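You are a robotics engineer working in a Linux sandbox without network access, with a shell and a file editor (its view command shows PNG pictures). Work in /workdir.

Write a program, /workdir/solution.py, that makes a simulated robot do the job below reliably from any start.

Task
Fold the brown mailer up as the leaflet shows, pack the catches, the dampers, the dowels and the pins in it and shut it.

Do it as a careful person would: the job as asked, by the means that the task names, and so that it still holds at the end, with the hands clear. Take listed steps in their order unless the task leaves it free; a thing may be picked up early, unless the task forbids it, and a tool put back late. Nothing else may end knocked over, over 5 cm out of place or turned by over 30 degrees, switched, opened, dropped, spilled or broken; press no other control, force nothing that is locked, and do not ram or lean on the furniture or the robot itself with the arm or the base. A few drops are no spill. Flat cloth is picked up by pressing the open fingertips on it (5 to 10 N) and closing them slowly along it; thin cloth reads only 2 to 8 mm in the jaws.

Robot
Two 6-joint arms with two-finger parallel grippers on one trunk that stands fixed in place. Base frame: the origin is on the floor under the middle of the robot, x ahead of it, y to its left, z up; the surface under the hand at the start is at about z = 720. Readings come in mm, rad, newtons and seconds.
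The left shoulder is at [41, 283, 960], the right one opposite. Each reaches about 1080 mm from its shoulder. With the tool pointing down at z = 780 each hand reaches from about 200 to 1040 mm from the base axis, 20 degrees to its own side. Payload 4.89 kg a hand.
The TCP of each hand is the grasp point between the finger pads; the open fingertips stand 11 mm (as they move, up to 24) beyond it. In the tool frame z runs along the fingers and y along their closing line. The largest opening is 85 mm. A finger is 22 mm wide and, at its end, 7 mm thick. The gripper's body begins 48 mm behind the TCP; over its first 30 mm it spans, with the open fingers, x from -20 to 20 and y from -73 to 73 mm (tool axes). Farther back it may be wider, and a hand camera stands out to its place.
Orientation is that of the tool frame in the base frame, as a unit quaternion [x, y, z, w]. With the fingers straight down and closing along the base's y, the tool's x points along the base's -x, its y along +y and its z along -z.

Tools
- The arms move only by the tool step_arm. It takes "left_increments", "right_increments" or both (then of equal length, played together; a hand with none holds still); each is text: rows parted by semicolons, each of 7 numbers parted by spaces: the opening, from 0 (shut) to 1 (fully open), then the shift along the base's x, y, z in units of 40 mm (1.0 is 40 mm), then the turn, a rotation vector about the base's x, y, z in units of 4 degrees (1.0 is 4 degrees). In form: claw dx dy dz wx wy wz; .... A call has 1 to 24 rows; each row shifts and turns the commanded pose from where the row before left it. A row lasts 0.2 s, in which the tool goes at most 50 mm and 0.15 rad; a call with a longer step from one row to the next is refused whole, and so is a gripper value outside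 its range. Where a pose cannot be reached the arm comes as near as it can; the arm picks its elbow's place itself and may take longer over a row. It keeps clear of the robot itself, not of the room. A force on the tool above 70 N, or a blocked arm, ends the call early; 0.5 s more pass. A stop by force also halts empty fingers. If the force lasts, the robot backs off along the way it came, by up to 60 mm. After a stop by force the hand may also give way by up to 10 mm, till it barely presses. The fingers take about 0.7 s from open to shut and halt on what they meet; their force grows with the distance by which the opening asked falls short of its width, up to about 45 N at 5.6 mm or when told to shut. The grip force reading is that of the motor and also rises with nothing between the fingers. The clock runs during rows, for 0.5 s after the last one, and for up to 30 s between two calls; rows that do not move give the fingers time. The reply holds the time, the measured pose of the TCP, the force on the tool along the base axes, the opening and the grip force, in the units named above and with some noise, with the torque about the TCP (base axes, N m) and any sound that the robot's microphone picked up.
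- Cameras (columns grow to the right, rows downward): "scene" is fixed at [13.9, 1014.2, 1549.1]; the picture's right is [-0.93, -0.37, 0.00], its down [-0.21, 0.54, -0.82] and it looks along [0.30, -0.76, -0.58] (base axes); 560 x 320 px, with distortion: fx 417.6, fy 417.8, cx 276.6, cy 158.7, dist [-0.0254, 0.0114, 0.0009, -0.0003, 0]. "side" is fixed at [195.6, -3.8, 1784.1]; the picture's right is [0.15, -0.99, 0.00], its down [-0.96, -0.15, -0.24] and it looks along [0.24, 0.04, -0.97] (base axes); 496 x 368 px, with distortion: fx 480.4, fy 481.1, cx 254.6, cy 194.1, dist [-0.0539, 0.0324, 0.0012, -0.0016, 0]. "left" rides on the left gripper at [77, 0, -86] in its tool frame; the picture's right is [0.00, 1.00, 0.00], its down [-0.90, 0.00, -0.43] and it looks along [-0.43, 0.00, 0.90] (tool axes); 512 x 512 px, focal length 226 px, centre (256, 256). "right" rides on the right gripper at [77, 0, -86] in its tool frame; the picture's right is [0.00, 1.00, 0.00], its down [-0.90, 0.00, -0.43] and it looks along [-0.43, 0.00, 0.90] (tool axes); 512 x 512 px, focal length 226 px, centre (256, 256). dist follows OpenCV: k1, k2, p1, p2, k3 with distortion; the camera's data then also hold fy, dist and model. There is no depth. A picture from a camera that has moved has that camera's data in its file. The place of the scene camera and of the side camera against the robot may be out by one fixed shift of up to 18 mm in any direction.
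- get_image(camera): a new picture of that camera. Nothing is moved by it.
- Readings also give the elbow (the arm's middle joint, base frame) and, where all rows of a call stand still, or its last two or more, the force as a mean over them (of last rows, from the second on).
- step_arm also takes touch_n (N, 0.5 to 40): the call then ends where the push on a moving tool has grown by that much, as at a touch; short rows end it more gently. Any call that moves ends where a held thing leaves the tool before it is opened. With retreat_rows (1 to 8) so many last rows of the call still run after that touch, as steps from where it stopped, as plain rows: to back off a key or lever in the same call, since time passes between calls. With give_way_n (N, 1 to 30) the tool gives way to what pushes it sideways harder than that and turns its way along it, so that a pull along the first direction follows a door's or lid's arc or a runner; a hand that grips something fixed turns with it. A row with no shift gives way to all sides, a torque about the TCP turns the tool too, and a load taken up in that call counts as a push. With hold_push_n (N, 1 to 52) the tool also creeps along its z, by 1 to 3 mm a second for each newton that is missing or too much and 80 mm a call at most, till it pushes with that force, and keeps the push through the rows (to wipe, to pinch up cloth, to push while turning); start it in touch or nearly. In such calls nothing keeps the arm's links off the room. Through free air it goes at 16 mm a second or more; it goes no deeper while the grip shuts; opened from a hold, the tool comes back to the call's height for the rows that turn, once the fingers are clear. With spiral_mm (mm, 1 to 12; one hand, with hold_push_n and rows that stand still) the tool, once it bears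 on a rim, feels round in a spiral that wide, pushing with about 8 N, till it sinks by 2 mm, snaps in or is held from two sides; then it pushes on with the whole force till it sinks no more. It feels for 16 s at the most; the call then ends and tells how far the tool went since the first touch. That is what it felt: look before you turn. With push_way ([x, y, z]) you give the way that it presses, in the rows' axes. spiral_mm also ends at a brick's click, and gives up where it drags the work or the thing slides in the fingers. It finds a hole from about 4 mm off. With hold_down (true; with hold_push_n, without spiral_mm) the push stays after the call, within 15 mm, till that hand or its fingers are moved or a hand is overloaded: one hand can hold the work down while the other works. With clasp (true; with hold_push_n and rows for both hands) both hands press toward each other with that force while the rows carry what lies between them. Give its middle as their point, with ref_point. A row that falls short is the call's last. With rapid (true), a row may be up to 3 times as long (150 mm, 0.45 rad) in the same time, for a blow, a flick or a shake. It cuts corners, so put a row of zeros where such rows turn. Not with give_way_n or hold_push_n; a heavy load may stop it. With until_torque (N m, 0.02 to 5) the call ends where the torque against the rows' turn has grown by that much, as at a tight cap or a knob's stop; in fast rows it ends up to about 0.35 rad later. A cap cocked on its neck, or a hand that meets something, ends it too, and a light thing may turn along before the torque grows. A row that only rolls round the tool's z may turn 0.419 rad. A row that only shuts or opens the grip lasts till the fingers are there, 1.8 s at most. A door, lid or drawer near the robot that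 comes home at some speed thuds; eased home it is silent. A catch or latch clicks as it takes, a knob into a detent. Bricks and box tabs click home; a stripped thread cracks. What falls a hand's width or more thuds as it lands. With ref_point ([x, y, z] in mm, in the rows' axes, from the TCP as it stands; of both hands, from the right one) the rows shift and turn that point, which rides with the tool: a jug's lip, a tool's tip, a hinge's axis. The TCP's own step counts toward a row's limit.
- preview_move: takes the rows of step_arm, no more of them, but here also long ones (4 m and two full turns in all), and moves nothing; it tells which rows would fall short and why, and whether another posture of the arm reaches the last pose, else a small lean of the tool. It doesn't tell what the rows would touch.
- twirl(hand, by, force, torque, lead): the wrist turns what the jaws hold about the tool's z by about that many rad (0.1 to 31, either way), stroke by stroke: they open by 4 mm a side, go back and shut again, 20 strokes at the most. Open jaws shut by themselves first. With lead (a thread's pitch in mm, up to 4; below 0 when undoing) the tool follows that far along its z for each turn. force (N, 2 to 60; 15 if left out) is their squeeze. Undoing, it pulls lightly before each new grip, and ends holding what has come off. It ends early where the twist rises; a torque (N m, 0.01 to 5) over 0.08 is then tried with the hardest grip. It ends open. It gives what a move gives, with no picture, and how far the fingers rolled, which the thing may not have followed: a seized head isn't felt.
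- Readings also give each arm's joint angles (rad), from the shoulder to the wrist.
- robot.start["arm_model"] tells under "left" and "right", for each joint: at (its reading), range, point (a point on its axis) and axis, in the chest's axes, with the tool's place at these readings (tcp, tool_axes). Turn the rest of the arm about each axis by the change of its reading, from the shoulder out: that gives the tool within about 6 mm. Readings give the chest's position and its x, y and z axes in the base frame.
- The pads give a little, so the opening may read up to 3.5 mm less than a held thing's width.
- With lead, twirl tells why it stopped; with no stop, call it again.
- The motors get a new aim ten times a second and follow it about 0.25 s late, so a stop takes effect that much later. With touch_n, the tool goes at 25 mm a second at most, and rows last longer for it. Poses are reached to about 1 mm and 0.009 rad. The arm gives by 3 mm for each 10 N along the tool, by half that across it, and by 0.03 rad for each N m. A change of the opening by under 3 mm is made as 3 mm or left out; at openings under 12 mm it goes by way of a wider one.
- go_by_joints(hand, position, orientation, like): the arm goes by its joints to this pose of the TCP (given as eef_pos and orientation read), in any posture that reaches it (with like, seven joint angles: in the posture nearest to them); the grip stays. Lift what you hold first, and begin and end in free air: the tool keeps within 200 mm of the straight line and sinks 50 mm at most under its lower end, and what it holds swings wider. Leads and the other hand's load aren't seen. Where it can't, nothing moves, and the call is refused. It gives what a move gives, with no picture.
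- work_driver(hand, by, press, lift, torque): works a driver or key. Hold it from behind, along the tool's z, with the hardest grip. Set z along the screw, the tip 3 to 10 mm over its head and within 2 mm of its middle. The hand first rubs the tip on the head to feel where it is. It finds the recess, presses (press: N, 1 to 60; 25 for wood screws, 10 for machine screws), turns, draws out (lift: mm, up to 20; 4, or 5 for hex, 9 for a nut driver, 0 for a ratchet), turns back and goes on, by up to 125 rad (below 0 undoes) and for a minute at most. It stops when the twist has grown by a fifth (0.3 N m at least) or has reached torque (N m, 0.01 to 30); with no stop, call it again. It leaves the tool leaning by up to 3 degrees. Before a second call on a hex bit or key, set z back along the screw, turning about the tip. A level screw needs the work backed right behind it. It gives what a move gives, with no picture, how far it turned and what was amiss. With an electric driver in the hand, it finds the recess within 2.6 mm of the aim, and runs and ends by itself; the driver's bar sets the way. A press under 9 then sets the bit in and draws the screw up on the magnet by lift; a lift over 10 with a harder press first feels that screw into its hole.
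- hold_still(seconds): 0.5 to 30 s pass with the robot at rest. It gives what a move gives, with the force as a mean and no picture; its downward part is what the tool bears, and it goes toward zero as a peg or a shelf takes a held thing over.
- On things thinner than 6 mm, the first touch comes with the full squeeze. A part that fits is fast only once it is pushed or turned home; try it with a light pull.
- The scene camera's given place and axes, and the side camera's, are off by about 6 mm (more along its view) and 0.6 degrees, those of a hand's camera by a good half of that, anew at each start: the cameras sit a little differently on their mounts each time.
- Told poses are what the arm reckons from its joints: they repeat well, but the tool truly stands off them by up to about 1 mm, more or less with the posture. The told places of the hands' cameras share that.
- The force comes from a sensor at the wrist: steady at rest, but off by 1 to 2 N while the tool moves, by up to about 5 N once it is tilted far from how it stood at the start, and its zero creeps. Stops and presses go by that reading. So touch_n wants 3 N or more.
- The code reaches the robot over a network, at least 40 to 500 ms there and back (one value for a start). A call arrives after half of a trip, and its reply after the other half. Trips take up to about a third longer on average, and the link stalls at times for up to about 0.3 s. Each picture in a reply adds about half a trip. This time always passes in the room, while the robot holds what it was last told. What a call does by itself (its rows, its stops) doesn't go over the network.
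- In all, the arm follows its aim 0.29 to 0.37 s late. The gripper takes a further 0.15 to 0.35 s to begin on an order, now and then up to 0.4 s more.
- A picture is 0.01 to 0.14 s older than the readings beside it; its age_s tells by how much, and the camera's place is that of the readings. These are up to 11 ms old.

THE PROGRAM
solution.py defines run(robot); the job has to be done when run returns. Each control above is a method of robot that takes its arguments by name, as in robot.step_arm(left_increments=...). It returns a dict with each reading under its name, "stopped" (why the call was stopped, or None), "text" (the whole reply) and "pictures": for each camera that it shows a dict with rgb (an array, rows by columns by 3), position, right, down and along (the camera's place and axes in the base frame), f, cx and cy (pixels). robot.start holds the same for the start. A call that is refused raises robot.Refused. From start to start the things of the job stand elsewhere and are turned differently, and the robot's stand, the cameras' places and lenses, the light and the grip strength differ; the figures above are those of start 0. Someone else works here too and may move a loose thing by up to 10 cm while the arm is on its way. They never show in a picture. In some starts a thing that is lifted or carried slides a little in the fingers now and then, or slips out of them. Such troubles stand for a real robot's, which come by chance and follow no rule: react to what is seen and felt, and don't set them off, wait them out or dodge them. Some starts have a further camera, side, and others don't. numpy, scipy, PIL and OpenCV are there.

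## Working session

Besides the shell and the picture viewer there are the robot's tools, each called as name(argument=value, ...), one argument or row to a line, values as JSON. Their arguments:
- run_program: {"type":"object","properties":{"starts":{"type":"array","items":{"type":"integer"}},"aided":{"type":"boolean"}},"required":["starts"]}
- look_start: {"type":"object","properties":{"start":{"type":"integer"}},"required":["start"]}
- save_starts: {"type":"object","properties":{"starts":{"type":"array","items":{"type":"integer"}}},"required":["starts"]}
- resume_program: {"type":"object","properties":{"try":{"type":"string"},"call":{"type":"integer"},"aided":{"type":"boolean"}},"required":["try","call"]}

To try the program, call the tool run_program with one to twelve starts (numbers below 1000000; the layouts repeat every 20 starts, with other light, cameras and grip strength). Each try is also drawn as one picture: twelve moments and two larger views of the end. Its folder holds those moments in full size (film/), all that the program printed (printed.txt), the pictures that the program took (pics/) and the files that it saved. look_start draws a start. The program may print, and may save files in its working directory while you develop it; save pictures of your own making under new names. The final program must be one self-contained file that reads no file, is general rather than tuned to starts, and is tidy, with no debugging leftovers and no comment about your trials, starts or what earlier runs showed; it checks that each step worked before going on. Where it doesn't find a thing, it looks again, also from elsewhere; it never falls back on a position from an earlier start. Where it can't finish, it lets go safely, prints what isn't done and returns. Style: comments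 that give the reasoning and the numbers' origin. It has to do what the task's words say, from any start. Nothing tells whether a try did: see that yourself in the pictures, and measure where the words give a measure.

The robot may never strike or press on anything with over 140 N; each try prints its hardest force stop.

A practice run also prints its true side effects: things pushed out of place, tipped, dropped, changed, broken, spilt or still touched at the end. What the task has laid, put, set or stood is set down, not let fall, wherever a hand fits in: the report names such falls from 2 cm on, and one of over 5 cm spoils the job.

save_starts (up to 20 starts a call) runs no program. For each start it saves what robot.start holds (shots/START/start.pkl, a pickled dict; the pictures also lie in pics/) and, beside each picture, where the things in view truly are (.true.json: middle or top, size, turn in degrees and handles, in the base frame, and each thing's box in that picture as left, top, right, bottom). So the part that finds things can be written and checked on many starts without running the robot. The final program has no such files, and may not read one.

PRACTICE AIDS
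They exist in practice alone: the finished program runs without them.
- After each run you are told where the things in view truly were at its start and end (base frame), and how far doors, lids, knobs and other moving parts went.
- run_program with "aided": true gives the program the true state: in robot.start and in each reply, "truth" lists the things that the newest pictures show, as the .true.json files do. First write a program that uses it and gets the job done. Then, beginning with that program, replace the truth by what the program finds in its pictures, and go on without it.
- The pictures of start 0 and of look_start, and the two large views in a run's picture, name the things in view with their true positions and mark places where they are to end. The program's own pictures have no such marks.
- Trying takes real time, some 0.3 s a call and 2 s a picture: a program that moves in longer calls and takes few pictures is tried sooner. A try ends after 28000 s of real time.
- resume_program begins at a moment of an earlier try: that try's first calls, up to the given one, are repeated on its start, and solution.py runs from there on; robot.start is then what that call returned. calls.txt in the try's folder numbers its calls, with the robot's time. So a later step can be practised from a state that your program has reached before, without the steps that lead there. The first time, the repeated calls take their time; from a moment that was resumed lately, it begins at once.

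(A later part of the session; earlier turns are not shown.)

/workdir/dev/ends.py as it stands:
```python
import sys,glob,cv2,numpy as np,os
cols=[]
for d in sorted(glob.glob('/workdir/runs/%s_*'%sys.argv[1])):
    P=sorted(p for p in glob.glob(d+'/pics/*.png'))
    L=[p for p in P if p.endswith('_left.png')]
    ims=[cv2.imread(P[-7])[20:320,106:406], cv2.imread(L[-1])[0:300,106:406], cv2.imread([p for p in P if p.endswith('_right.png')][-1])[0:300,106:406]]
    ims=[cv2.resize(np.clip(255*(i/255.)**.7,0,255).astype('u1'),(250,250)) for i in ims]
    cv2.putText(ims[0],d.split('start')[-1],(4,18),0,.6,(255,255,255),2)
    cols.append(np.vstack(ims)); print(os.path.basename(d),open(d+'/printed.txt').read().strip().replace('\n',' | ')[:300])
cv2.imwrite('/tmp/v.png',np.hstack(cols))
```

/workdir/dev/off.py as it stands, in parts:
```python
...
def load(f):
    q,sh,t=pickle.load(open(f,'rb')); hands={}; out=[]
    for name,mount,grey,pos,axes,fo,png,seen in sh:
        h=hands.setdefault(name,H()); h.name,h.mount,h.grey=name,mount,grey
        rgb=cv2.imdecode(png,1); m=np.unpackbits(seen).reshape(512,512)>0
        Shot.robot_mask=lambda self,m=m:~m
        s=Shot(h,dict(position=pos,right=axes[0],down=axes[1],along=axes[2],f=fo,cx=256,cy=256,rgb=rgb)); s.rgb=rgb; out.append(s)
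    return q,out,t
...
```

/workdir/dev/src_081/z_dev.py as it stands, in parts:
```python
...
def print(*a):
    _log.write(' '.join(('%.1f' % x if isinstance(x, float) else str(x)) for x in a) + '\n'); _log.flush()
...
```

View /tmp/v.png

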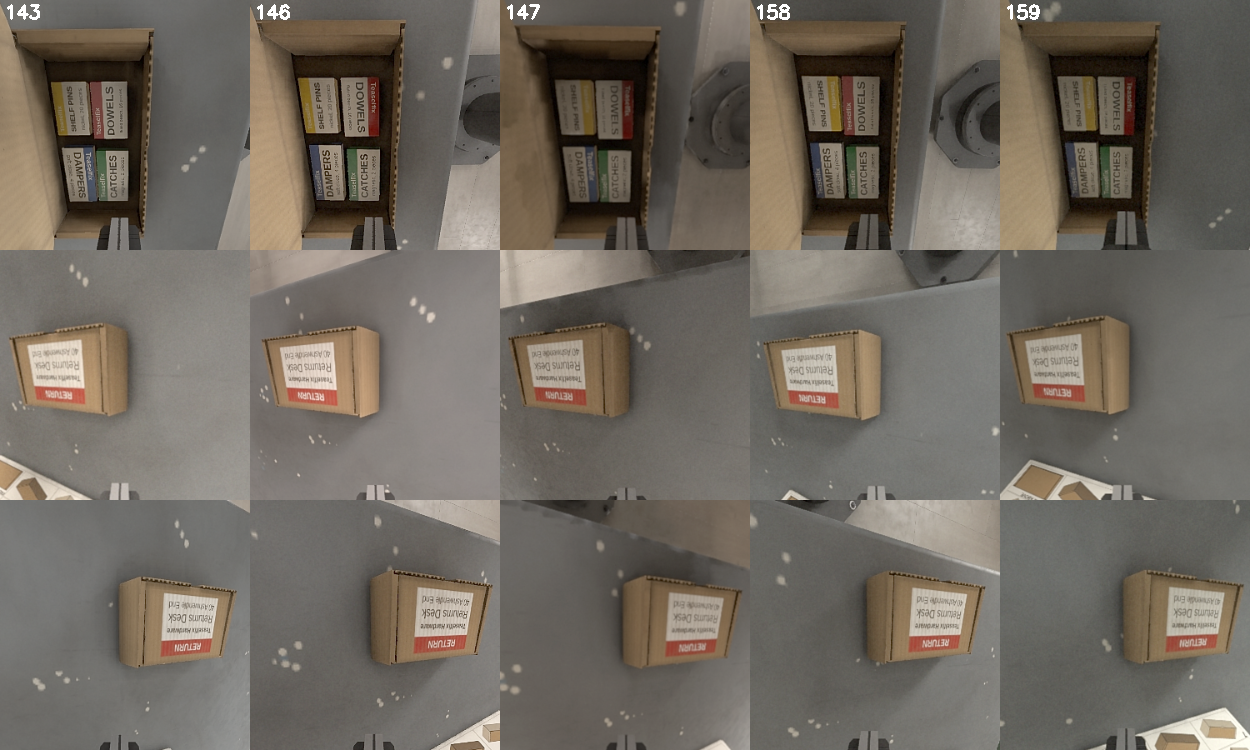

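run_program(
  starts=[140,142,145,148,149,151],
)

```text
start 140: the program ran to its end; ended at 754 s after 279 calls; force stops 0; side effects: none; picture: runs/082_start140/film.png
truly, at the start (base frame, mm): brown mailer middle [383.0, 38.0, 721.0], turned -94.0 degrees; catches middle [522.0, 260.0, 729.0], turned -78.0 degrees; brown mailer inside top [387.0, 38.0, 723.0], turned -94.0 degrees; dampers middle [401.0, 349.0, 729.0], turned 17.0 degrees; dowels middle [363.0, -369.0, 729.0], turned 93.0 degrees; pins middle [450.0, -243.0, 729.0], turned 109.0 degrees; mailer leaflet middle [746.0, -104.0, 853.0], turned -105.0 degrees; brown mailer right lid wing middle [538.0, -81.0, 721.0], turned to 0.0 degrees (shut 90.0, open 0.0); brown mailer right back ear middle [455.0, -86.0, 721.0], turned to 0.0 degrees (shut 90.0, open 0.0); brown mailer left lid wing middle [553.0, 133.0, 721.0], turned to 0.0 degrees (shut 90.0, open 0.0); brown mailer right inner wall middle [370.0, -149.0, 721.0], turned to 0.0 degrees (shut 90.0, open 0.0); brown mailer right wall top middle [372.0, -119.0, 721.0], turned to 0.0 degrees (shut 90.0, open 0.0); brown mailer tuck flap middle [621.0, 20.0, 721.0], turned to -0.0 degrees (shut 90.0, open 0.0); brown mailer lid middle [545.0, 26.0, 721.0], turned to -0.0 degrees (shut 90.0, open 0.0); brown mailer right outer wall middle [374.0, -88.0, 721.0], turned to -0.0 degrees (shut 90.0, open 0.0); brown mailer left back ear middle [472.0, 150.0, 721.0], turned to 0.0 degrees (shut 90.0, open 0.0)
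truly, at the end (base frame, mm): brown mailer middle [484.0, 0.0, 721.0], turned -89.0 degrees; catches middle [466.0, 34.0, 732.0], turned -88.0 degrees; brown mailer inside top [488.0, 0.0, 723.0], turned -89.0 degrees; dampers middle [506.0, 34.0, 732.0], turned 91.0 degrees; dowels middle [468.0, -43.0, 732.0], turned 91.0 degrees; pins middle [510.0, -43.0, 732.0], turned 91.0 degrees; brown mailer right wall top middle [487.0, -95.0, 777.0], turned to 88.9 degrees (shut 90.0, open 0.0); brown mailer left wall top middle [482.0, 95.0, 776.0], turned to 93.2 degrees (shut 90.0, open 0.0); brown mailer right back ear middle [516.0, -95.0, 747.0], turned to 89.5 degrees (shut 90.0, open 0.0); brown mailer left back ear middle [512.0, 95.0, 747.0], turned to 89.5 degrees (shut 90.0, open 0.0); brown mailer right outer wall middle [487.0, -99.0, 749.0], turned to 89.5 degrees (shut 90.0, open 0.0); brown mailer left outer wall middle [482.0, 98.0, 749.0], turned to 89.5 degrees (shut 90.0, open 0.0); brown mailer right lid wing middle [486.0, -86.0, 755.0], turned to 92.7 degrees (shut 90.0, open 0.0); brown mailer left lid wing middle [482.0, 86.0, 755.0], turned to 92.0 degrees (shut 90.0, open 0.0); brown mailer right inner wall middle [486.0, -92.0, 750.0], turned to 90.3 degrees (shut 90.0, open 0.0); brown mailer left inner wall middle [482.0, 91.0, 749.0], turned to 86.1 degrees (shut 90.0, open 0.0)
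truly, parts that move: brown mailer right lid wing turns from 90 (shut) to 0 (open) degrees: 0 at the start, 0 to 172 on the way, 92.7 at the end; brown mailer right back ear turns from 90 (shut) to 0 (open) degrees: 0 at the start, -0.1 to 162.9 on the way, 89.5 at the end; brown mailer left lid wing turns from 90 (shut) to 0 (open) degrees: 0 at the start, 0 to 168.1 on the way, 92 at the end; brown mailer right inner wall turns from 90 (shut) to 0 (open) degrees: 0 at the start, 0 to 110.3 on the way, 90.3 at the end; brown mailer right wall top turns from 90 (shut) to 0 (open) degrees: 0 at the start, 0 to 98.9 on the way, 88.9 at the end; brown mailer tuck flap turns from 90 (shut) to 0 (open) degrees: -0 at the start, -1.8 to 111.1 on the way, 89.4 at the end; brown mailer lid turns from 90 (shut) to 0 (open) degrees: -0 at the start, -1.5 to 90.1 on the way, 90.1 at the end; brown mailer right outer wall turns from 90 (shut) to 0 (open) degrees: -0 at the start, -0.2 to 90.5 on the way, 89.5 at the end
The mailer is folded, packed and shut.

start 142: the program ran to its end; ended at 731 s after 268 calls; force stops 0; side effects: none; picture: runs/082_start142/film.png
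truly, at the start (base frame, mm): brown mailer middle [589.0, 59.0, 721.0], turned 138.0 degrees; catches middle [547.0, 315.0, 729.0], turned 77.0 degrees; brown mailer inside top [587.0, 57.0, 723.0], turned 138.0 degrees; dampers middle [689.0, 275.0, 729.0], turned -37.0 degrees; dowels middle [547.0, -398.0, 729.0], turned -127.0 degrees; pins middle [628.0, -331.0, 729.0], turned -77.0 degrees; brown mailer left lid wing middle [561.0, -133.0, 721.0], turned to 0.0 degrees (shut 90.0, open 0.0); brown mailer left back ear middle [624.0, -79.0, 721.0], turned to 0.0 degrees (shut 90.0, open 0.0); brown mailer lid middle [482.0, -61.0, 721.0], turned to -0.0 degrees (shut 90.0, open 0.0); brown mailer tuck flap middle [431.0, -118.0, 721.0], turned to -0.0 degrees (shut 90.0, open 0.0); brown mailer left wall top middle [706.0, -45.0, 721.0], turned to 0.0 degrees (shut 90.0, open 0.0); brown mailer left inner wall middle [729.0, -65.0, 721.0], turned to 0.0 degrees (shut 90.0, open 0.0); brown mailer back wall middle [535.0, -1.0, 721.0], turned to -0.0 degrees (shut 90.0, open 0.0); brown mailer left outer wall middle [683.0, -24.0, 721.0], turned to -0.0 degrees (shut 90.0, open 0.0); brown mailer right front ear middle [554.0, 198.0, 721.0], turned to -0.0 degrees (shut 90.0, open 0.0); brown mailer right lid wing middle [401.0, 10.0, 721.0], turned to 0.0 degrees (shut 90.0, open 0.0)
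truly, at the end (base frame, mm): brown mailer middle [505.0, -1.0, 721.0], turned -88.0 degrees; catches middle [486.0, 33.0, 732.0], turned 92.0 degrees; brown mailer inside top [509.0, -1.0, 723.0], turned -88.0 degrees; dampers middle [529.0, 33.0, 732.0], turned -89.0 degrees; pins middle [530.0, -43.0, 732.0], turned -88.0 degrees; brown mailer right wall top middle [507.0, -96.0, 777.0], turned to 86.6 degrees (shut 90.0, open 0.0); brown mailer left wall top middle [502.0, 94.0, 777.0], turned to 90.4 degrees (shut 90.0, open 0.0); brown mailer right back ear middle [537.0, -95.0, 747.0], turned to 89.5 degrees (shut 90.0, open 0.0); brown mailer left back ear middle [532.0, 95.0, 747.0], turned to 89.5 degrees (shut 90.0, open 0.0); brown mailer right outer wall middle [508.0, -99.0, 749.0], turned to 89.5 degrees (shut 90.0, open 0.0); brown mailer left outer wall middle [502.0, 98.0, 749.0], turned to 89.5 degrees (shut 90.0, open 0.0); brown mailer right lid wing middle [507.0, -87.0, 755.0], turned to 93.6 degrees (shut 90.0, open 0.0); brown mailer right inner wall middle [507.0, -92.0, 750.0], turned to 92.6 degrees (shut 90.0, open 0.0); brown mailer left lid wing middle [502.0, 85.0, 755.0], turned to 92.5 degrees (shut 90.0, open 0.0); brown mailer left inner wall middle [502.0, 91.0, 749.0], turned to 88.9 degrees (shut 90.0, open 0.0); brown mailer right front ear middle [477.0, -97.0, 748.0], turned to 89.5 degrees (shut 90.0, open 0.0)
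truly, parts that move: brown mailer left lid wing turns from 90 (shut) to 0 (open) degrees: 0 at the start, 0 to 168.3 on the way, 92.5 at the end; brown mailer left back ear turns from 90 (shut) to 0 (open) degrees: 0 at the start, 0 to 162.6 on the way, 89.5 at the end; brown mailer lid turns from 90 (shut) to 0 (open) degrees: -0 at the start, -1.1 to 90.4 on the way, 90.4 at the end; brown mailer tuck flap turns from 90 (shut) to 0 (open) degrees: -0 at the start, -1 to 112.9 on the way, 89.2 at the end; brown mailer left wall top turns from 90 (shut) to 0 (open) degrees: 0 at the start, 0 to 98.7 on the way, 90.4 at the end; brown mailer left inner wall turns from 90 (shut) to 0 (open) degrees: 0 at the start, 0 to 109.9 on the way, 88.9 at the end; brown mailer back wall turns from 90 (shut) to 0 (open) degrees: -0 at the start, -0 to 134 on the way, 91.3 at the end; brown mailer left outer wall turns from 90 (shut) to 0 (open) degrees: -0 at the start, -0.1 to 90.5 on the way, 89.5 at the end
The mailer is folded, packed and shut.

start 145: the program ran to its end; ended at 815 s after 285 calls; force stops 0; side effects: none; picture: runs/082_start145/film.png
truly, at the start (base frame, mm): brown mailer middle [654.0, 48.0, 721.0], turned 173.0 degrees; catches middle [514.0, 342.0, 729.0], turned 33.0 degrees; brown mailer inside top [654.0, 44.0, 723.0], turned 173.0 degrees; dampers middle [523.0, 247.0, 729.0], turned -124.0 degrees; dowels middle [588.0, -363.0, 729.0], turned -138.0 degrees; pins middle [814.0, -279.0, 729.0], turned 78.0 degrees; brown mailer right front ear middle [547.0, 142.0, 721.0], turned to -0.0 degrees (shut 90.0, open 0.0); brown mailer front wall middle [665.0, 128.0, 721.0], turned to 0.0 degrees (shut 90.0, open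 0.0); brown mailer tuck flap middle [625.0, -188.0, 721.0], turned to -0.0 degrees (shut 90.0, open 0.0); brown mailer right outer wall middle [529.0, 63.0, 721.0], turned to -0.0 degrees (shut 90.0, open 0.0); brown mailer right wall top middle [499.0, 67.0, 721.0], turned to 0.0 degrees (shut 90.0, open 0.0); brown mailer lid middle [634.0, -112.0, 721.0], turned to -0.0 degrees (shut 90.0, open 0.0); brown mailer right inner wall middle [469.0, 71.0, 721.0], turned to 0.0 degrees (shut 90.0, open 0.0); brown mailer left front ear middle [782.0, 113.0, 721.0], turned to -0.0 degrees (shut 90.0, open 0.0); brown mailer left lid wing middle [740.0, -127.0, 721.0], turned to 0.0 degrees (shut 90.0, open 0.0); brown mailer right lid wing middle [528.0, -100.0, 721.0], turned to 0.0 degrees (shut 90.0, open 0.0)
truly, at the end (base frame, mm): brown mailer middle [552.0, 2.0, 721.0], turned -89.0 degrees; catches middle [531.0, 37.0, 732.0], turned 92.0 degrees; brown mailer inside top [556.0, 2.0, 723.0], turned -89.0 degrees; dampers middle [575.0, 37.0, 732.0], turned -88.0 degrees; dowels middle [535.0, -39.0, 732.0], turned -89.0 degrees; pins middle [577.0, -39.0, 732.0], turned 93.0 degrees; brown mailer right wall top middle [555.0, -93.0, 777.0], turned to 86.3 degrees (shut 90.0, open 0.0); brown mailer left wall top middle [550.0, 97.0, 776.0], turned to 91.3 degrees (shut 90.0, open 0.0); brown mailer right back ear middle [584.0, -92.0, 747.0], turned to 89.5 degrees (shut 90.0, open 0.0); brown mailer left back ear middle [580.0, 98.0, 747.0], turned to 89.5 degrees (shut 90.0, open 0.0); brown mailer right outer wall middle [555.0, -96.0, 749.0], turned to 89.5 degrees (shut 90.0, open 0.0); brown mailer left outer wall middle [550.0, 101.0, 749.0], turned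 to 89.5 degrees (shut 90.0, open 0.0); brown mailer left lid wing middle [550.0, 89.0, 755.0], turned to 91.3 degrees (shut 90.0, open 0.0); brown mailer right lid wing middle [554.0, -83.0, 755.0], turned to 94.4 degrees (shut 90.0, open 0.0); brown mailer right inner wall middle [554.0, -89.0, 750.0], turned to 92.9 degrees (shut 90.0, open 0.0); brown mailer left inner wall middle [550.0, 94.0, 749.0], turned to 87.9 degrees (shut 90.0, open 0.0)
truly, parts that move: brown mailer right front ear turns from 90 (shut) to 0 (open) degrees: -0 at the start, -0.6 to 163.8 on the way, 89.5 at the end; brown mailer front wall turns from 90 (shut) to 0 (open) degrees: 0 at the start, -0.9 to 94.6 on the way, 89.2 at the end; brown mailer tuck flap turns from 90 (shut) to 0 (open) degrees: -0 at the start, -1.6 to 112.9 on the way, 88.9 at the end; brown mailer right outer wall turns from 90 (shut) to 0 (open) degrees: -0 at the start, -0.4 to 90.5 on the way, 89.5 at the end; brown mailer right wall top turns from 90 (shut) to 0 (open) degrees: 0 at the start, 0 to 98.8 on the way, 86.3 at the end; brown mailer lid turns from 90 (shut) to 0 (open) degrees: -0 at the start, -1.2 to 90.7 on the way, 90.7 at the end; brown mailer right inner wall turns from 90 (shut) to 0 (open) degrees: 0 at the start, 0 to 110 on the way, 92.9 at the end; brown mailer left front ear turns from 90 (shut) to 0 (open) degrees: -0 at the start, -0.6 to 166.6 on the way, 89.5 at the end
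The mailer is folded, packed and shut.

start 148: the program ran to its end; ended at 972 s after 318 calls; force stops 0; side effects: none; picture: runs/082_start148/film.png
truly, at the start (base frame, mm): brown mailer middle [680.0, -158.0, 721.0], turned 100.0 degrees; catches middle [574.0, 116.0, 729.0], turned 12.0 degrees; brown mailer inside top [676.0, -159.0, 723.0], turned 100.0 degrees; dampers middle [647.0, 196.0, 729.0], turned 145.0 degrees; dowels middle [718.0, -478.0, 729.0], turned -124.0 degrees; pins middle [462.0, -318.0, 729.0], turned -169.0 degrees; brown mailer right inner wall middle [646.0, 26.0, 721.0], turned to 0.0 degrees (shut 90.0, open 0.0); brown mailer left lid wing middle [539.0, -293.0, 721.0], turned to 0.0 degrees (shut 90.0, open 0.0); brown mailer right wall top middle [651.0, -4.0, 721.0], turned to 0.0 degrees (shut 90.0, open 0.0); brown mailer right back ear middle [579.0, -56.0, 721.0], turned to 0.0 degrees (shut 90.0, open 0.0); brown mailer right outer wall middle [657.0, -34.0, 721.0], turned to -0.0 degrees (shut 90.0, open 0.0); brown mailer right lid wing middle [501.0, -82.0, 721.0], turned to 0.0 degrees (shut 90.0, open 0.0); brown mailer left back ear middle [622.0, -289.0, 721.0], turned to 0.0 degrees (shut 90.0, open 0.0); brown mailer tuck flap middle [446.0, -201.0, 721.0], turned to -0.0 degrees (shut 90.0, open 0.0); brown mailer right front ear middle [737.0, -27.0, 721.0], turned to -0.0 degrees (shut 90.0, open 0.0); brown mailer lid middle [521.0, -187.0, 721.0], turned to -0.0 degrees (shut 90.0, open 0.0)
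truly, at the end (base frame, mm): brown mailer middle [498.0, 6.0, 721.0], turned -88.0 degrees; catches middle [479.0, 38.0, 732.0], turned 93.0 degrees; brown mailer inside top [502.0, 6.0, 723.0], turned -88.0 degrees; dampers middle [520.0, 38.0, 732.0], turned 93.0 degrees; dowels middle [479.0, -36.0, 732.0], turned -88.0 degrees; pins middle [523.0, -38.0, 732.0], turned -87.0 degrees; brown mailer left wall top middle [494.0, 101.0, 776.0], turned to 92.6 degrees (shut 90.0, open 0.0); brown mailer right wall top middle [501.0, -89.0, 777.0], turned to 88.2 degrees (shut 90.0, open 0.0); brown mailer left back ear middle [524.0, 102.0, 747.0], turned to 89.5 degrees (shut 90.0, open 0.0); brown mailer right back ear middle [531.0, -88.0, 747.0], turned to 89.5 degrees (shut 90.0, open 0.0); brown mailer left outer wall middle [494.0, 104.0, 749.0], turned to 89.5 degrees (shut 90.0, open 0.0); brown mailer left lid wing middle [495.0, 92.0, 755.0], turned to 93.2 degrees (shut 90.0, open 0.0); brown mailer right outer wall middle [502.0, -93.0, 749.0], turned to 89.5 degrees (shut 90.0, open 0.0); brown mailer left inner wall middle [494.0, 97.0, 749.0], turned to 86.6 degrees (shut 90.0, open 0.0); brown mailer right lid wing middle [501.0, -81.0, 755.0], turned to 91.3 degrees (shut 90.0, open 0.0); brown mailer right inner wall middle [501.0, -85.0, 750.0], turned to 91.1 degrees (shut 90.0, open 0.0)
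truly, parts that move: brown mailer right inner wall turns from 90 (shut) to 0 (open) degrees: 0 at the start, 0 to 108.4 on the way, 91.1 at the end; brown mailer left lid wing turns from 90 (shut) to 0 (open) degrees: 0 at the start, 0 to 169.6 on the way, 93.2 at the end; brown mailer right wall top turns from 90 (shut) to 0 (open) degrees: 0 at the start, 0 to 99.3 on the way, 88.2 at the end; brown mailer right back ear turns from 90 (shut) to 0 (open) degrees: 0 at the start, -0.1 to 159.3 on the way, 89.5 at the end; brown mailer right outer wall turns from 90 (shut) to 0 (open) degrees: -0 at the start, -0.2 to 90.5 on the way, 89.5 at the end; brown mailer right lid wing turns from 90 (shut) to 0 (open) degrees: 0 at the start, 0 to 172 on the way, 91.3 at the end; brown mailer left back ear turns from 90 (shut) to 0 (open) degrees: 0 at the start, 0 to 163.3 on the way, 89.5 at the end; brown mailer tuck flap turns from 90 (shut) to 0 (open) degrees: -0 at the start, -1 to 112.5 on the way, 89 at the end
folding the right ears: did not get hold of the front wall
The mailer is folded, packed and shut.

start 149: the program ran to its end; ended at 858 s after 282 calls; force stops 0; side effects: none; picture: runs/082_start149/film.png
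truly, at the start (base frame, mm): brown mailer middle [385.0, -43.0, 721.0], turned -94.0 degrees; catches middle [558.0, 136.0, 729.0], turned 49.0 degrees; brown mailer inside top [389.0, -43.0, 723.0], turned -94.0 degrees; dampers middle [386.0, 232.0, 729.0], turned -114.0 degrees; dowels middle [386.0, -354.0, 729.0], turned -52.0 degrees; pins middle [409.0, -479.0, 729.0], turned -21.0 degrees; brown mailer left lid wing middle [555.0, 52.0, 721.0], turned to 0.0 degrees (shut 90.0, open 0.0); brown mailer left back ear middle [474.0, 69.0, 721.0], turned to 0.0 degrees (shut 90.0, open 0.0); brown mailer lid middle [546.0, -55.0, 721.0], turned to -0.0 degrees (shut 90.0, open 0.0); mailer leaflet middle [770.0, -78.0, 853.0], turned -94.0 degrees; brown mailer right lid wing middle [539.0, -162.0, 721.0], turned to 0.0 degrees (shut 90.0, open 0.0); brown mailer left wall top middle [397.0, 113.0, 721.0], turned to 0.0 degrees (shut 90.0, open 0.0); brown mailer left outer wall middle [395.0, 83.0, 721.0], turned to -0.0 degrees (shut 90.0, open 0.0); brown mailer back wall middle [467.0, -49.0, 721.0], turned to -0.0 degrees (shut 90.0, open 0.0); brown mailer tuck flap middle [622.0, -60.0, 721.0], turned to -0.0 degrees (shut 90.0, open 0.0); brown mailer left inner wall middle [399.0, 144.0, 721.0], turned to 0.0 degrees (shut 90.0, open 0.0)
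truly, at the end (base frame, mm): brown mailer middle [484.0, 3.0, 721.0], turned -90.0 degrees; catches middle [465.0, 38.0, 732.0], turned 89.0 degrees; brown mailer inside top [488.0, 3.0, 723.0], turned -90.0 degrees; dampers middle [508.0, 36.0, 732.0], turned -90.0 degrees; dowels middle [467.0, -37.0, 732.0], turned -90.0 degrees; pins middle [509.0, -38.0, 732.0], turned -89.0 degrees; brown mailer left wall top middle [483.0, 98.0, 777.0], turned to 87.2 degrees (shut 90.0, open 0.0); brown mailer right wall top middle [484.0, -92.0, 777.0], turned to 86.4 degrees (shut 90.0, open 0.0); brown mailer left back ear middle [513.0, 98.0, 747.0], turned to 89.5 degrees (shut 90.0, open 0.0); brown mailer left outer wall middle [483.0, 101.0, 749.0], turned to 89.5 degrees (shut 90.0, open 0.0); brown mailer right back ear middle [514.0, -92.0, 747.0], turned to 89.5 degrees (shut 90.0, open 0.0); brown mailer left lid wing middle [484.0, 88.0, 754.0], turned to 94.5 degrees (shut 90.0, open 0.0); brown mailer left inner wall middle [483.0, 94.0, 750.0], turned to 92.1 degrees (shut 90.0, open 0.0); brown mailer right outer wall middle [484.0, -96.0, 749.0], turned to 89.5 degrees (shut 90.0, open 0.0); brown mailer right lid wing middle [485.0, -83.0, 754.0], turned to 93.1 degrees (shut 90.0, open 0.0); brown mailer right inner wall middle [484.0, -88.0, 750.0], turned to 92.8 degrees (shut 90.0, open 0.0)
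truly, parts that move: brown mailer left lid wing turns from 90 (shut) to 0 (open) degrees: 0 at the start, 0 to 169.5 on the way, 94.5 at the end; brown mailer left back ear turns from 90 (shut) to 0 (open) degrees: 0 at the start, 0 to 161 on the way, 89.5 at the end; brown mailer lid turns from 90 (shut) to 0 (open) degrees: -0 at the start, -1.3 to 91.2 on the way, 91.2 at the end; brown mailer right lid wing turns from 90 (shut) to 0 (open) degrees: 0 at the start, 0 to 172 on the way, 93.1 at the end; brown mailer left wall top turns from 90 (shut) to 0 (open) degrees: 0 at the start, 0 to 99.3 on the way, 87.2 at the end; brown mailer left outer wall turns from 90 (shut) to 0 (open) degrees: -0 at the start, -0.4 to 90.5 on the way, 89.5 at the end; brown mailer back wall turns from 90 (shut) to 0 (open) degrees: -0 at the start, -0 to 134.9 on the way, 91.4 at the end; brown mailer tuck flap turns from 90 (shut) to 0 (open) degrees: -0 at the start, -1.7 to 113.2 on the way, 88.4 at the end
The mailer is folded, packed and shut.

start 151: the program ran to its end; ended at 757 s after 272 calls; force stops 0; side effects: none; picture: runs/082_start151/film.png
truly, at the start (base frame, mm): brown mailer middle [598.0, 120.0, 721.0], turned -126.0 degrees; catches middle [508.0, 366.0, 729.0], turned -99.0 degrees; brown mailer inside top [601.0, 117.0, 723.0], turned -126.0 degrees; dampers middle [618.0, 402.0, 729.0], turned -135.0 degrees; dowels middle [493.0, -136.0, 729.0], turned 93.0 degrees; pins middle [561.0, -261.0, 729.0], turned 94.0 degrees; brown mailer right lid wing middle [666.0, -63.0, 721.0], turned to 0.0 degrees (shut 90.0, open 0.0); brown mailer right back ear middle [593.0, -23.0, 721.0], turned to 0.0 degrees (shut 90.0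, open 0.0); brown mailer right inner wall middle [488.0, -32.0, 721.0], turned to 0.0 degrees (shut 90.0, open 0.0); brown mailer left front ear middle [603.0, 263.0, 721.0], turned to -0.0 degrees (shut 90.0, open 0.0); brown mailer right wall top middle [506.0, -7.0, 721.0], turned to 0.0 degrees (shut 90.0, open 0.0); brown mailer right outer wall middle [524.0, 18.0, 721.0], turned to -0.0 degrees (shut 90.0, open 0.0); brown mailer front wall middle [532.0, 167.0, 721.0], turned to 0.0 degrees (shut 90.0, open 0.0); brown mailer left outer wall middle [672.0, 221.0, 721.0], turned to -0.0 degrees (shut 90.0, open 0.0); brown mailer left wall top middle [690.0, 246.0, 721.0], turned to 0.0 degrees (shut 90.0, open 0.0); brown mailer lid middle [728.0, 25.0, 721.0], turned to -0.0 degrees (shut 90.0, open 0.0)
truly, at the end (base frame, mm): brown mailer middle [554.0, -2.0, 721.0], turned -90.0 degrees; catches middle [535.0, 33.0, 732.0], turned -89.0 degrees; brown mailer inside top [558.0, -2.0, 723.0], turned -90.0 degrees; dampers middle [577.0, 31.0, 732.0], turned -90.0 degrees; dowels middle [535.0, -42.0, 732.0], turned 89.0 degrees; pins middle [577.0, -44.0, 732.0], turned 90.0 degrees; brown mailer right wall top middle [555.0, -98.0, 777.0], turned to 84.9 degrees (shut 90.0, open 0.0); brown mailer left wall top middle [554.0, 93.0, 777.0], turned to 89.0 degrees (shut 90.0, open 0.0); brown mailer right back ear middle [584.0, -97.0, 747.0], turned to 89.5 degrees (shut 90.0, open 0.0); brown mailer left back ear middle [584.0, 93.0, 747.0], turned to 89.5 degrees (shut 90.0, open 0.0); brown mailer right outer wall middle [555.0, -101.0, 749.0], turned to 89.5 degrees (shut 90.0, open 0.0); brown mailer left outer wall middle [554.0, 96.0, 749.0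], turned to 89.5 degrees (shut 90.0, open 0.0); brown mailer right lid wing middle [555.0, -88.0, 755.0], turned to 93.9 degrees (shut 90.0, open 0.0); brown mailer right inner wall middle [555.0, -94.0, 750.0], turned to 94.3 degrees (shut 90.0, open 0.0); brown mailer left lid wing middle [554.0, 83.0, 755.0], turned to 93.8 degrees (shut 90.0, open 0.0); brown mailer left inner wall middle [554.0, 89.0, 750.0], turned to 90.2 degrees (shut 90.0, open 0.0)
truly, parts that move: brown mailer right lid wing turns from 90 (shut) to 0 (open) degrees: 0 at the start, 0 to 172 on the way, 93.9 at the end; brown mailer right back ear turns from 90 (shut) to 0 (open) degrees: 0 at the start, -0.1 to 165.6 on the way, 89.5 at the end; brown mailer right inner wall turns from 90 (shut) to 0 (open) degrees: 0 at the start, 0 to 110.1 on the way, 94.3 at the end; brown mailer left front ear turns from 90 (shut) to 0 (open) degrees: -0 at the start, -0.3 to 166.6 on the way, 89.5 at the end; brown mailer right wall top turns from 90 (shut) to 0 (open) degrees: 0 at the start, 0 to 99 on the way, 84.9 at the end; brown mailer right outer wall turns from 90 (shut) to 0 (open) degrees: -0 at the start, -0.2 to 90.5 on the way, 89.5 at the end; brown mailer front wall turns from 90 (shut) to 0 (open) degrees: 0 at the start, -0.5 to 94.3 on the way, 89.1 at the end; brown mailer left outer wall turns from 90 (shut) to 0 (open) degrees: -0 at the start, -0.3 to 90.5 on the way, 89.5 at the end
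The mailer is folded, packed and shut.
```

```bash
cd /workdir; rm -f /tmp/v.png; python3 dev/ends.py 082; cmp solution.py dev/final_081.py && echo same
```

```text
082_start140 The mailer is folded, packed and shut.
082_start142 The mailer is folded, packed and shut.
082_start145 The mailer is folded, packed and shut.
082_start148 folding the right ears: did not get hold of the front wall | The mailer is folded, packed and shut.
082_start149 The mailer is folded, packed and shut.
082_start151 The mailer is folded, packed and shut.
same
```

View /tmp/v.png

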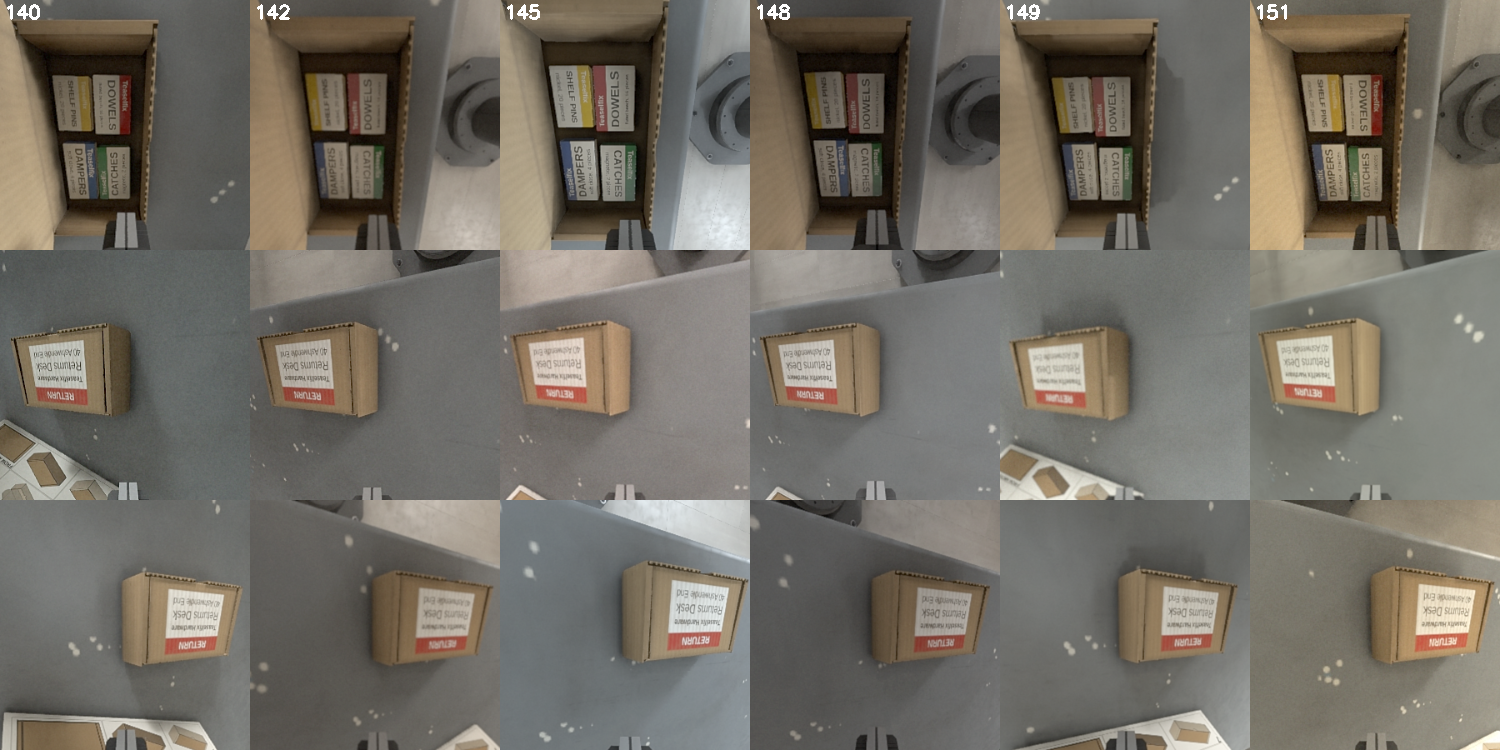

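```bash
cd /workdir; d=runs/082_start148; grep -n get_image $d/calls.txt | awk '{printf "%s@%s ", $1,$2}' | cut -c1-1500; echo; ls $d/pics | tr '\n' ' ' | cut -c1-1200
```

```text
2:2@2.9 3:3@3.5 5:5@8.9 6:6@9.5 9:9@18.6 10:10@19.2 12:12@28.0 13:13@28.6 15:15@34.2 16:16@34.8 19:19@43.9 20:20@44.4 23:23@58.9 32:32@85.0 42:42@112.7 51:51@138.5 52:52@139.1 55:55@147.9 56:56@148.5 61:61@168.8 62:62@169.4 65:65@178.2 66:66@178.8 72:72@202.6 73:73@203.2 103:103@298.4 109:109@323.1 113:113@333.4 114:114@334.0 123:123@369.1 124:124@369.7 132:132@404.5 140:140@425.1 144:144@436.2 145:145@436.8 150:150@451.2 158:158@471.8 167:167@501.2 188:188@575.1 192:192@585.5 193:193@586.1 210:210@654.6 214:214@665.6 215:215@666.2 217:217@671.2 219:219@673.6 225:225@687.9 227:227@694.5 228:228@695.0 230:230@699.8 232:232@705.6 240:240@730.4 243:243@739.6 245:245@741.9 254:254@768.9 256:256@775.1 258:258@778.2 267:267@805.7 270:270@814.4 272:272@816.8 280:280@841.8 282:282@847.5 283:283@848.2 300:300@912.8 301:301@913.4 317:317@971.5 318:318@972.1 

000_left.json 000_left.png 000_right.json 000_right.png 000_scene.json 000_scene.png 000_side.json 000_side.png 002_left.json 002_left.png 003_right.json 003_right.png 006_left.json 006_left.png 007_right.json 007_right.png 011_left.json 011_left.png 012_right.json 012_right.png 015_left.json 015_left.png 016_right.json 016_right.png 019_left.json 019_left.png 020_right.json 020_right.png 024_left.json 024_left.png 025_right.json 025_right.png 029_right.json 029_right.png 043_left.json 043_left.png 057_left.json 057_left.png 069_left.json 069_left.png 070_right.json 070_right.png 074_left.json 074_left.png 075_right.json 075_right.png 082_left.json 082_left.png 083_right.json 083_right.png 087_left.json 087_left.png 088_right.json 088_right.png 096_left.json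 096_left.png 097_right.json 097_right.png 133_left.json 133_left.png 140_left.json 140_left.png 145_left.json 145_left.png 146_right.json 146_right.png 157_left.json 157_left.png 158_right.json 158_right.png 167_right.json 167_right.png 176_right.json 176_right.png 181_left.json 181_left.png 182_right.json 182_right.png 187_left.json 187_left.png 196_left.json 196_left.png 206_right.json 206_right.png 230_right.json 230_right.p
```

```bash
cd /workdir; d=runs/082_start148; sed -n 108,125p $d/calls.txt | tr '\n' ';'; python3 - <<'E'
import cv2,numpy as np,json
d='/workdir/runs/082_start148/pics/'
rows=[]
for n in (('145_left','146_right'),('157_left','158_right')):
    rows+= [cv2.imread(d+k+'.png')[20:380,76:436] for k in n]
    for k in n: print(k,json.load(open(d+k+'.json'))['position'])
cv2.imwrite('/tmp/w.png',np.clip(255*(np.hstack(rows)/255.)**.7,0,255).astype('u1'))
E
```

```text
108 322.7 s step_arm;109 323.1 s get_image;110 326.4 s step_arm;111 330.6 s step_arm;112 333.1 s step_arm;113 333.4 s get_image;114 334.0 s get_image;115 338.8 s step_arm;116 349.7 s step_arm;117 351.6 s step_arm;118 354.4 s step_arm;119 359.2 s step_arm;120 361.7 s step_arm;121 364.1 s step_arm;122 368.7 s step_arm;123 369.1 s get_image;124 369.7 s get_image;125 375.1 s step_arm;145_left [485.6, 255.5, 1006.5]
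146_right [488.3, -256.7, 1003.9]
157_left [486.3, 252.1, 1006.4]
158_right [491.3, -256.8, 1003.5]
```

View /tmp/w.png

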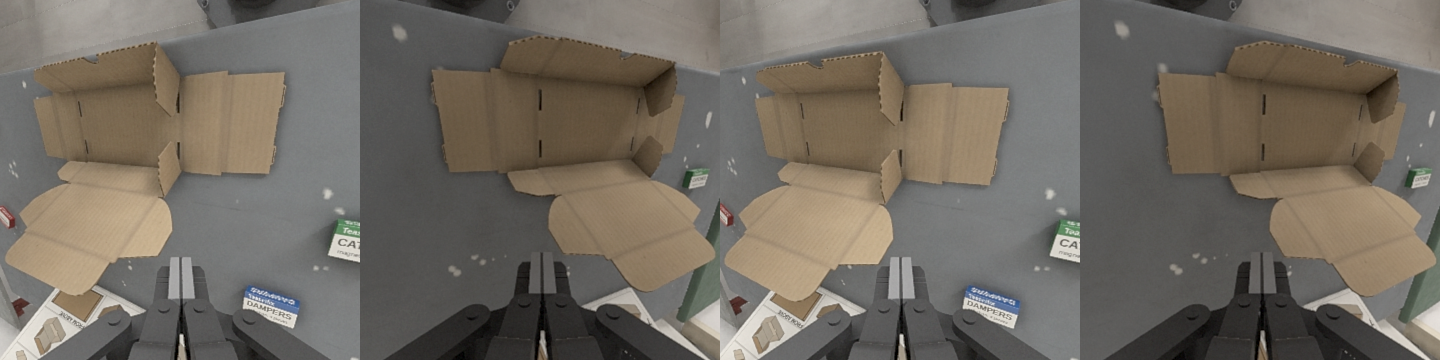

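```bash
cd /workdir; cat > solution.py <<'E'
def run(robot):
    print(robot.start['text'][:900])
E
```

```text
(no output)
```

resume_program(
  try="082_start148",
  call=117,
)

```text
start 148: the program ran to its end; ended at 352 s after 0 calls; force stops 0; side effects: wr box front is still touched; picture: runs/083_start148/film.png
truly, at the start (base frame, mm): brown mailer middle [680.0, -158.0, 721.0], turned 100.0 degrees; catches middle [574.0, 116.0, 729.0], turned 12.0 degrees; brown mailer inside top [676.0, -159.0, 723.0], turned 100.0 degrees; dampers middle [647.0, 196.0, 729.0], turned 145.0 degrees; dowels middle [718.0, -478.0, 729.0], turned -124.0 degrees; pins middle [462.0, -318.0, 729.0], turned -169.0 degrees; brown mailer right inner wall middle [646.0, 26.0, 721.0], turned to 0.0 degrees (shut 90.0, open 0.0); brown mailer left lid wing middle [539.0, -293.0, 721.0], turned to 0.0 degrees (shut 90.0, open 0.0); brown mailer right wall top middle [651.0, -4.0, 721.0], turned to 0.0 degrees (shut 90.0, open 0.0); brown mailer right back ear middle [579.0, -56.0, 721.0], turned to 0.0 degrees (shut 90.0, open 0.0); brown mailer right outer wall middle [657.0, -34.0, 721.0], turned to -0.0 degrees (shut 90.0, open 0.0); brown mailer right lid wing middle [501.0, -82.0, 721.0], turned to 0.0 degrees (shut 90.0, open 0.0); brown mailer left back ear middle [622.0, -289.0, 721.0], turned to 0.0 degrees (shut 90.0, open 0.0); brown mailer tuck flap middle [446.0, -201.0, 721.0], turned to -0.0 degrees (shut 90.0, open 0.0); brown mailer right front ear middle [737.0, -27.0, 721.0], turned to -0.0 degrees (shut 90.0, open 0.0); brown mailer lid middle [521.0, -187.0, 721.0], turned to -0.0 degrees (shut 90.0, open 0.0)
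truly, at the end (base frame, mm): brown mailer middle [492.0, 1.0, 721.0], turned -90.0 degrees; catches middle [597.0, 325.0, 729.0], turned 90.0 degrees; brown mailer inside top [496.0, 1.0, 723.0], turned -90.0 degrees; dampers middle [718.0, 245.0, 729.0], turned 90.0 degrees; dowels middle [718.0, -478.0, 729.0], turned -124.0 degrees; pins middle [477.0, -415.0, 729.0], turned -90.0 degrees; brown mailer front wall middle [436.0, 1.0, 749.0], turned to 85.2 degrees (shut 90.0, open 0.0); brown mailer left front ear middle [459.0, 97.0, 750.0], turned to 87.4 degrees (shut 90.0, open 0.0); brown mailer left outer wall middle [491.0, 127.0, 722.0], turned to 0.3 degrees (shut 90.0, open 0.0); brown mailer left back ear middle [538.0, 98.0, 756.0], turned to 86.6 degrees (shut 90.0, open 0.0); brown mailer back wall middle [560.0, 2.0, 745.0], turned to 59.8 degrees (shut 90.0, open 0.0); brown mailer left wall top middle [491.0, 158.0, 722.0], turned to 0.2 degrees (shut 90.0, open 0.0); brown mailer right front ear middle [436.0, -118.0, 748.0], turned to 0.0 degrees (shut 90.0, open 0.0); brown mailer right lid wing middle [601.0, -105.0, 815.0], turned to 0.3 degrees (shut 90.0, open 0.0); brown mailer left inner wall middle [491.0, 188.0, 722.0], turned to -0.0 degrees (shut 90.0, open 0.0); brown mailer lid middle [600.0, 2.0, 815.0], turned to 0.3 degrees (shut 90.0, open 0.0)
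truly, parts that move: brown mailer right inner wall turns from 90 (shut) to 0 (open) degrees: 0 at the start, 0 to 0 on the way, -0 at the end; brown mailer left lid wing turns from 90 (shut) to 0 (open) degrees: 0 at the start, 0 to 0.1 on the way, 0.1 at the end; brown mailer right wall top turns from 90 (shut) to 0 (open) degrees: 0 at the start, 0 to 0.1 on the way, 0.1 at the end; brown mailer right back ear turns from 90 (shut) to 0 (open) degrees: 0 at the start, -0.1 to 0.1 on the way, 0 at the end; brown mailer right outer wall turns from 90 (shut) to 0 (open) degrees: -0 at the start, -0.2 to 2.1 on the way, 0.2 at the end; brown mailer right lid wing turns from 90 (shut) to 0 (open) degrees: 0 at the start, 0 to 0.3 on the way, 0.3 at the end; brown mailer left back ear turns from 90 (shut) to 0 (open) degrees: 0 at the start, 0 to 163.3 on the way, 86.6 at the end; brown mailer tuck flap turns from 90 (shut) to 0 (open) degrees: -0 at the start, -0 to -0 on the way, 0 at the end
t: 351.6
left_eef_pos: [434.8, 38.5, 765.6]
left_orientation: [0.7, 0.702, -0.09, 0.092]
left_ft_force: [-1.1, 1.3, 2.7]
left_mean force: [-0.95, 1.09, 2.5]
left_ft_torque: [-0.18, -0.26, 0.05]
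left_width: 5.7
left_grasp_force: 1.7
left_joint angles: [0.431, 0.478, 0.0, 2.19, 2.782, 1.337, -1.126]
left_elbow: [234.9, 331.9, 1336.9]
right_eef_pos: [564.1, -212.6, 930.7]
right_orientation: [-0.003, 0.965, 0.261, 0.0]
right_ft_force: [1.6, -0.1, 0.4]
right_mean force: [1.76, 0.08, 0.21]
right_ft_torque: [-0.01, 0.18, 0.12]
right_width: 0.0
right_grasp_force: 23.7
right_joint angles: [-0.098, 0.183, 0.0, 2.021, 2.149, 1.044, -0.119]
right_elbow: [138.1, -421.2, 1378.0]
left joints allow a turn about the tool's z of: [1.92, -4.189]
chest position: [0.2, -0.2, 959.9]
chest axes: [[1.0, 0.0, 0.0], [0.0, 1.0, 0.0], [0.0, 0.0, 1.0]]
```

```bash
cd /workdir; cp dev/final_081.py solution.py; grep -h "  [lr] front wall" runs/07*/log.txt | awk '{print $NF}' | sort -n | uniq -c | tr '\n' ';'
```

```text
     13 2.7;      7 2.8;     13 2.9;      2 3.0;      2 3.1;      3 3.2;      1 3.3;      1 3.6;      1 3.9;      1 4.3;
```

```bash
cd /workdir; cmp solution.py dev/final_081.py && echo same
```

```text
same
```

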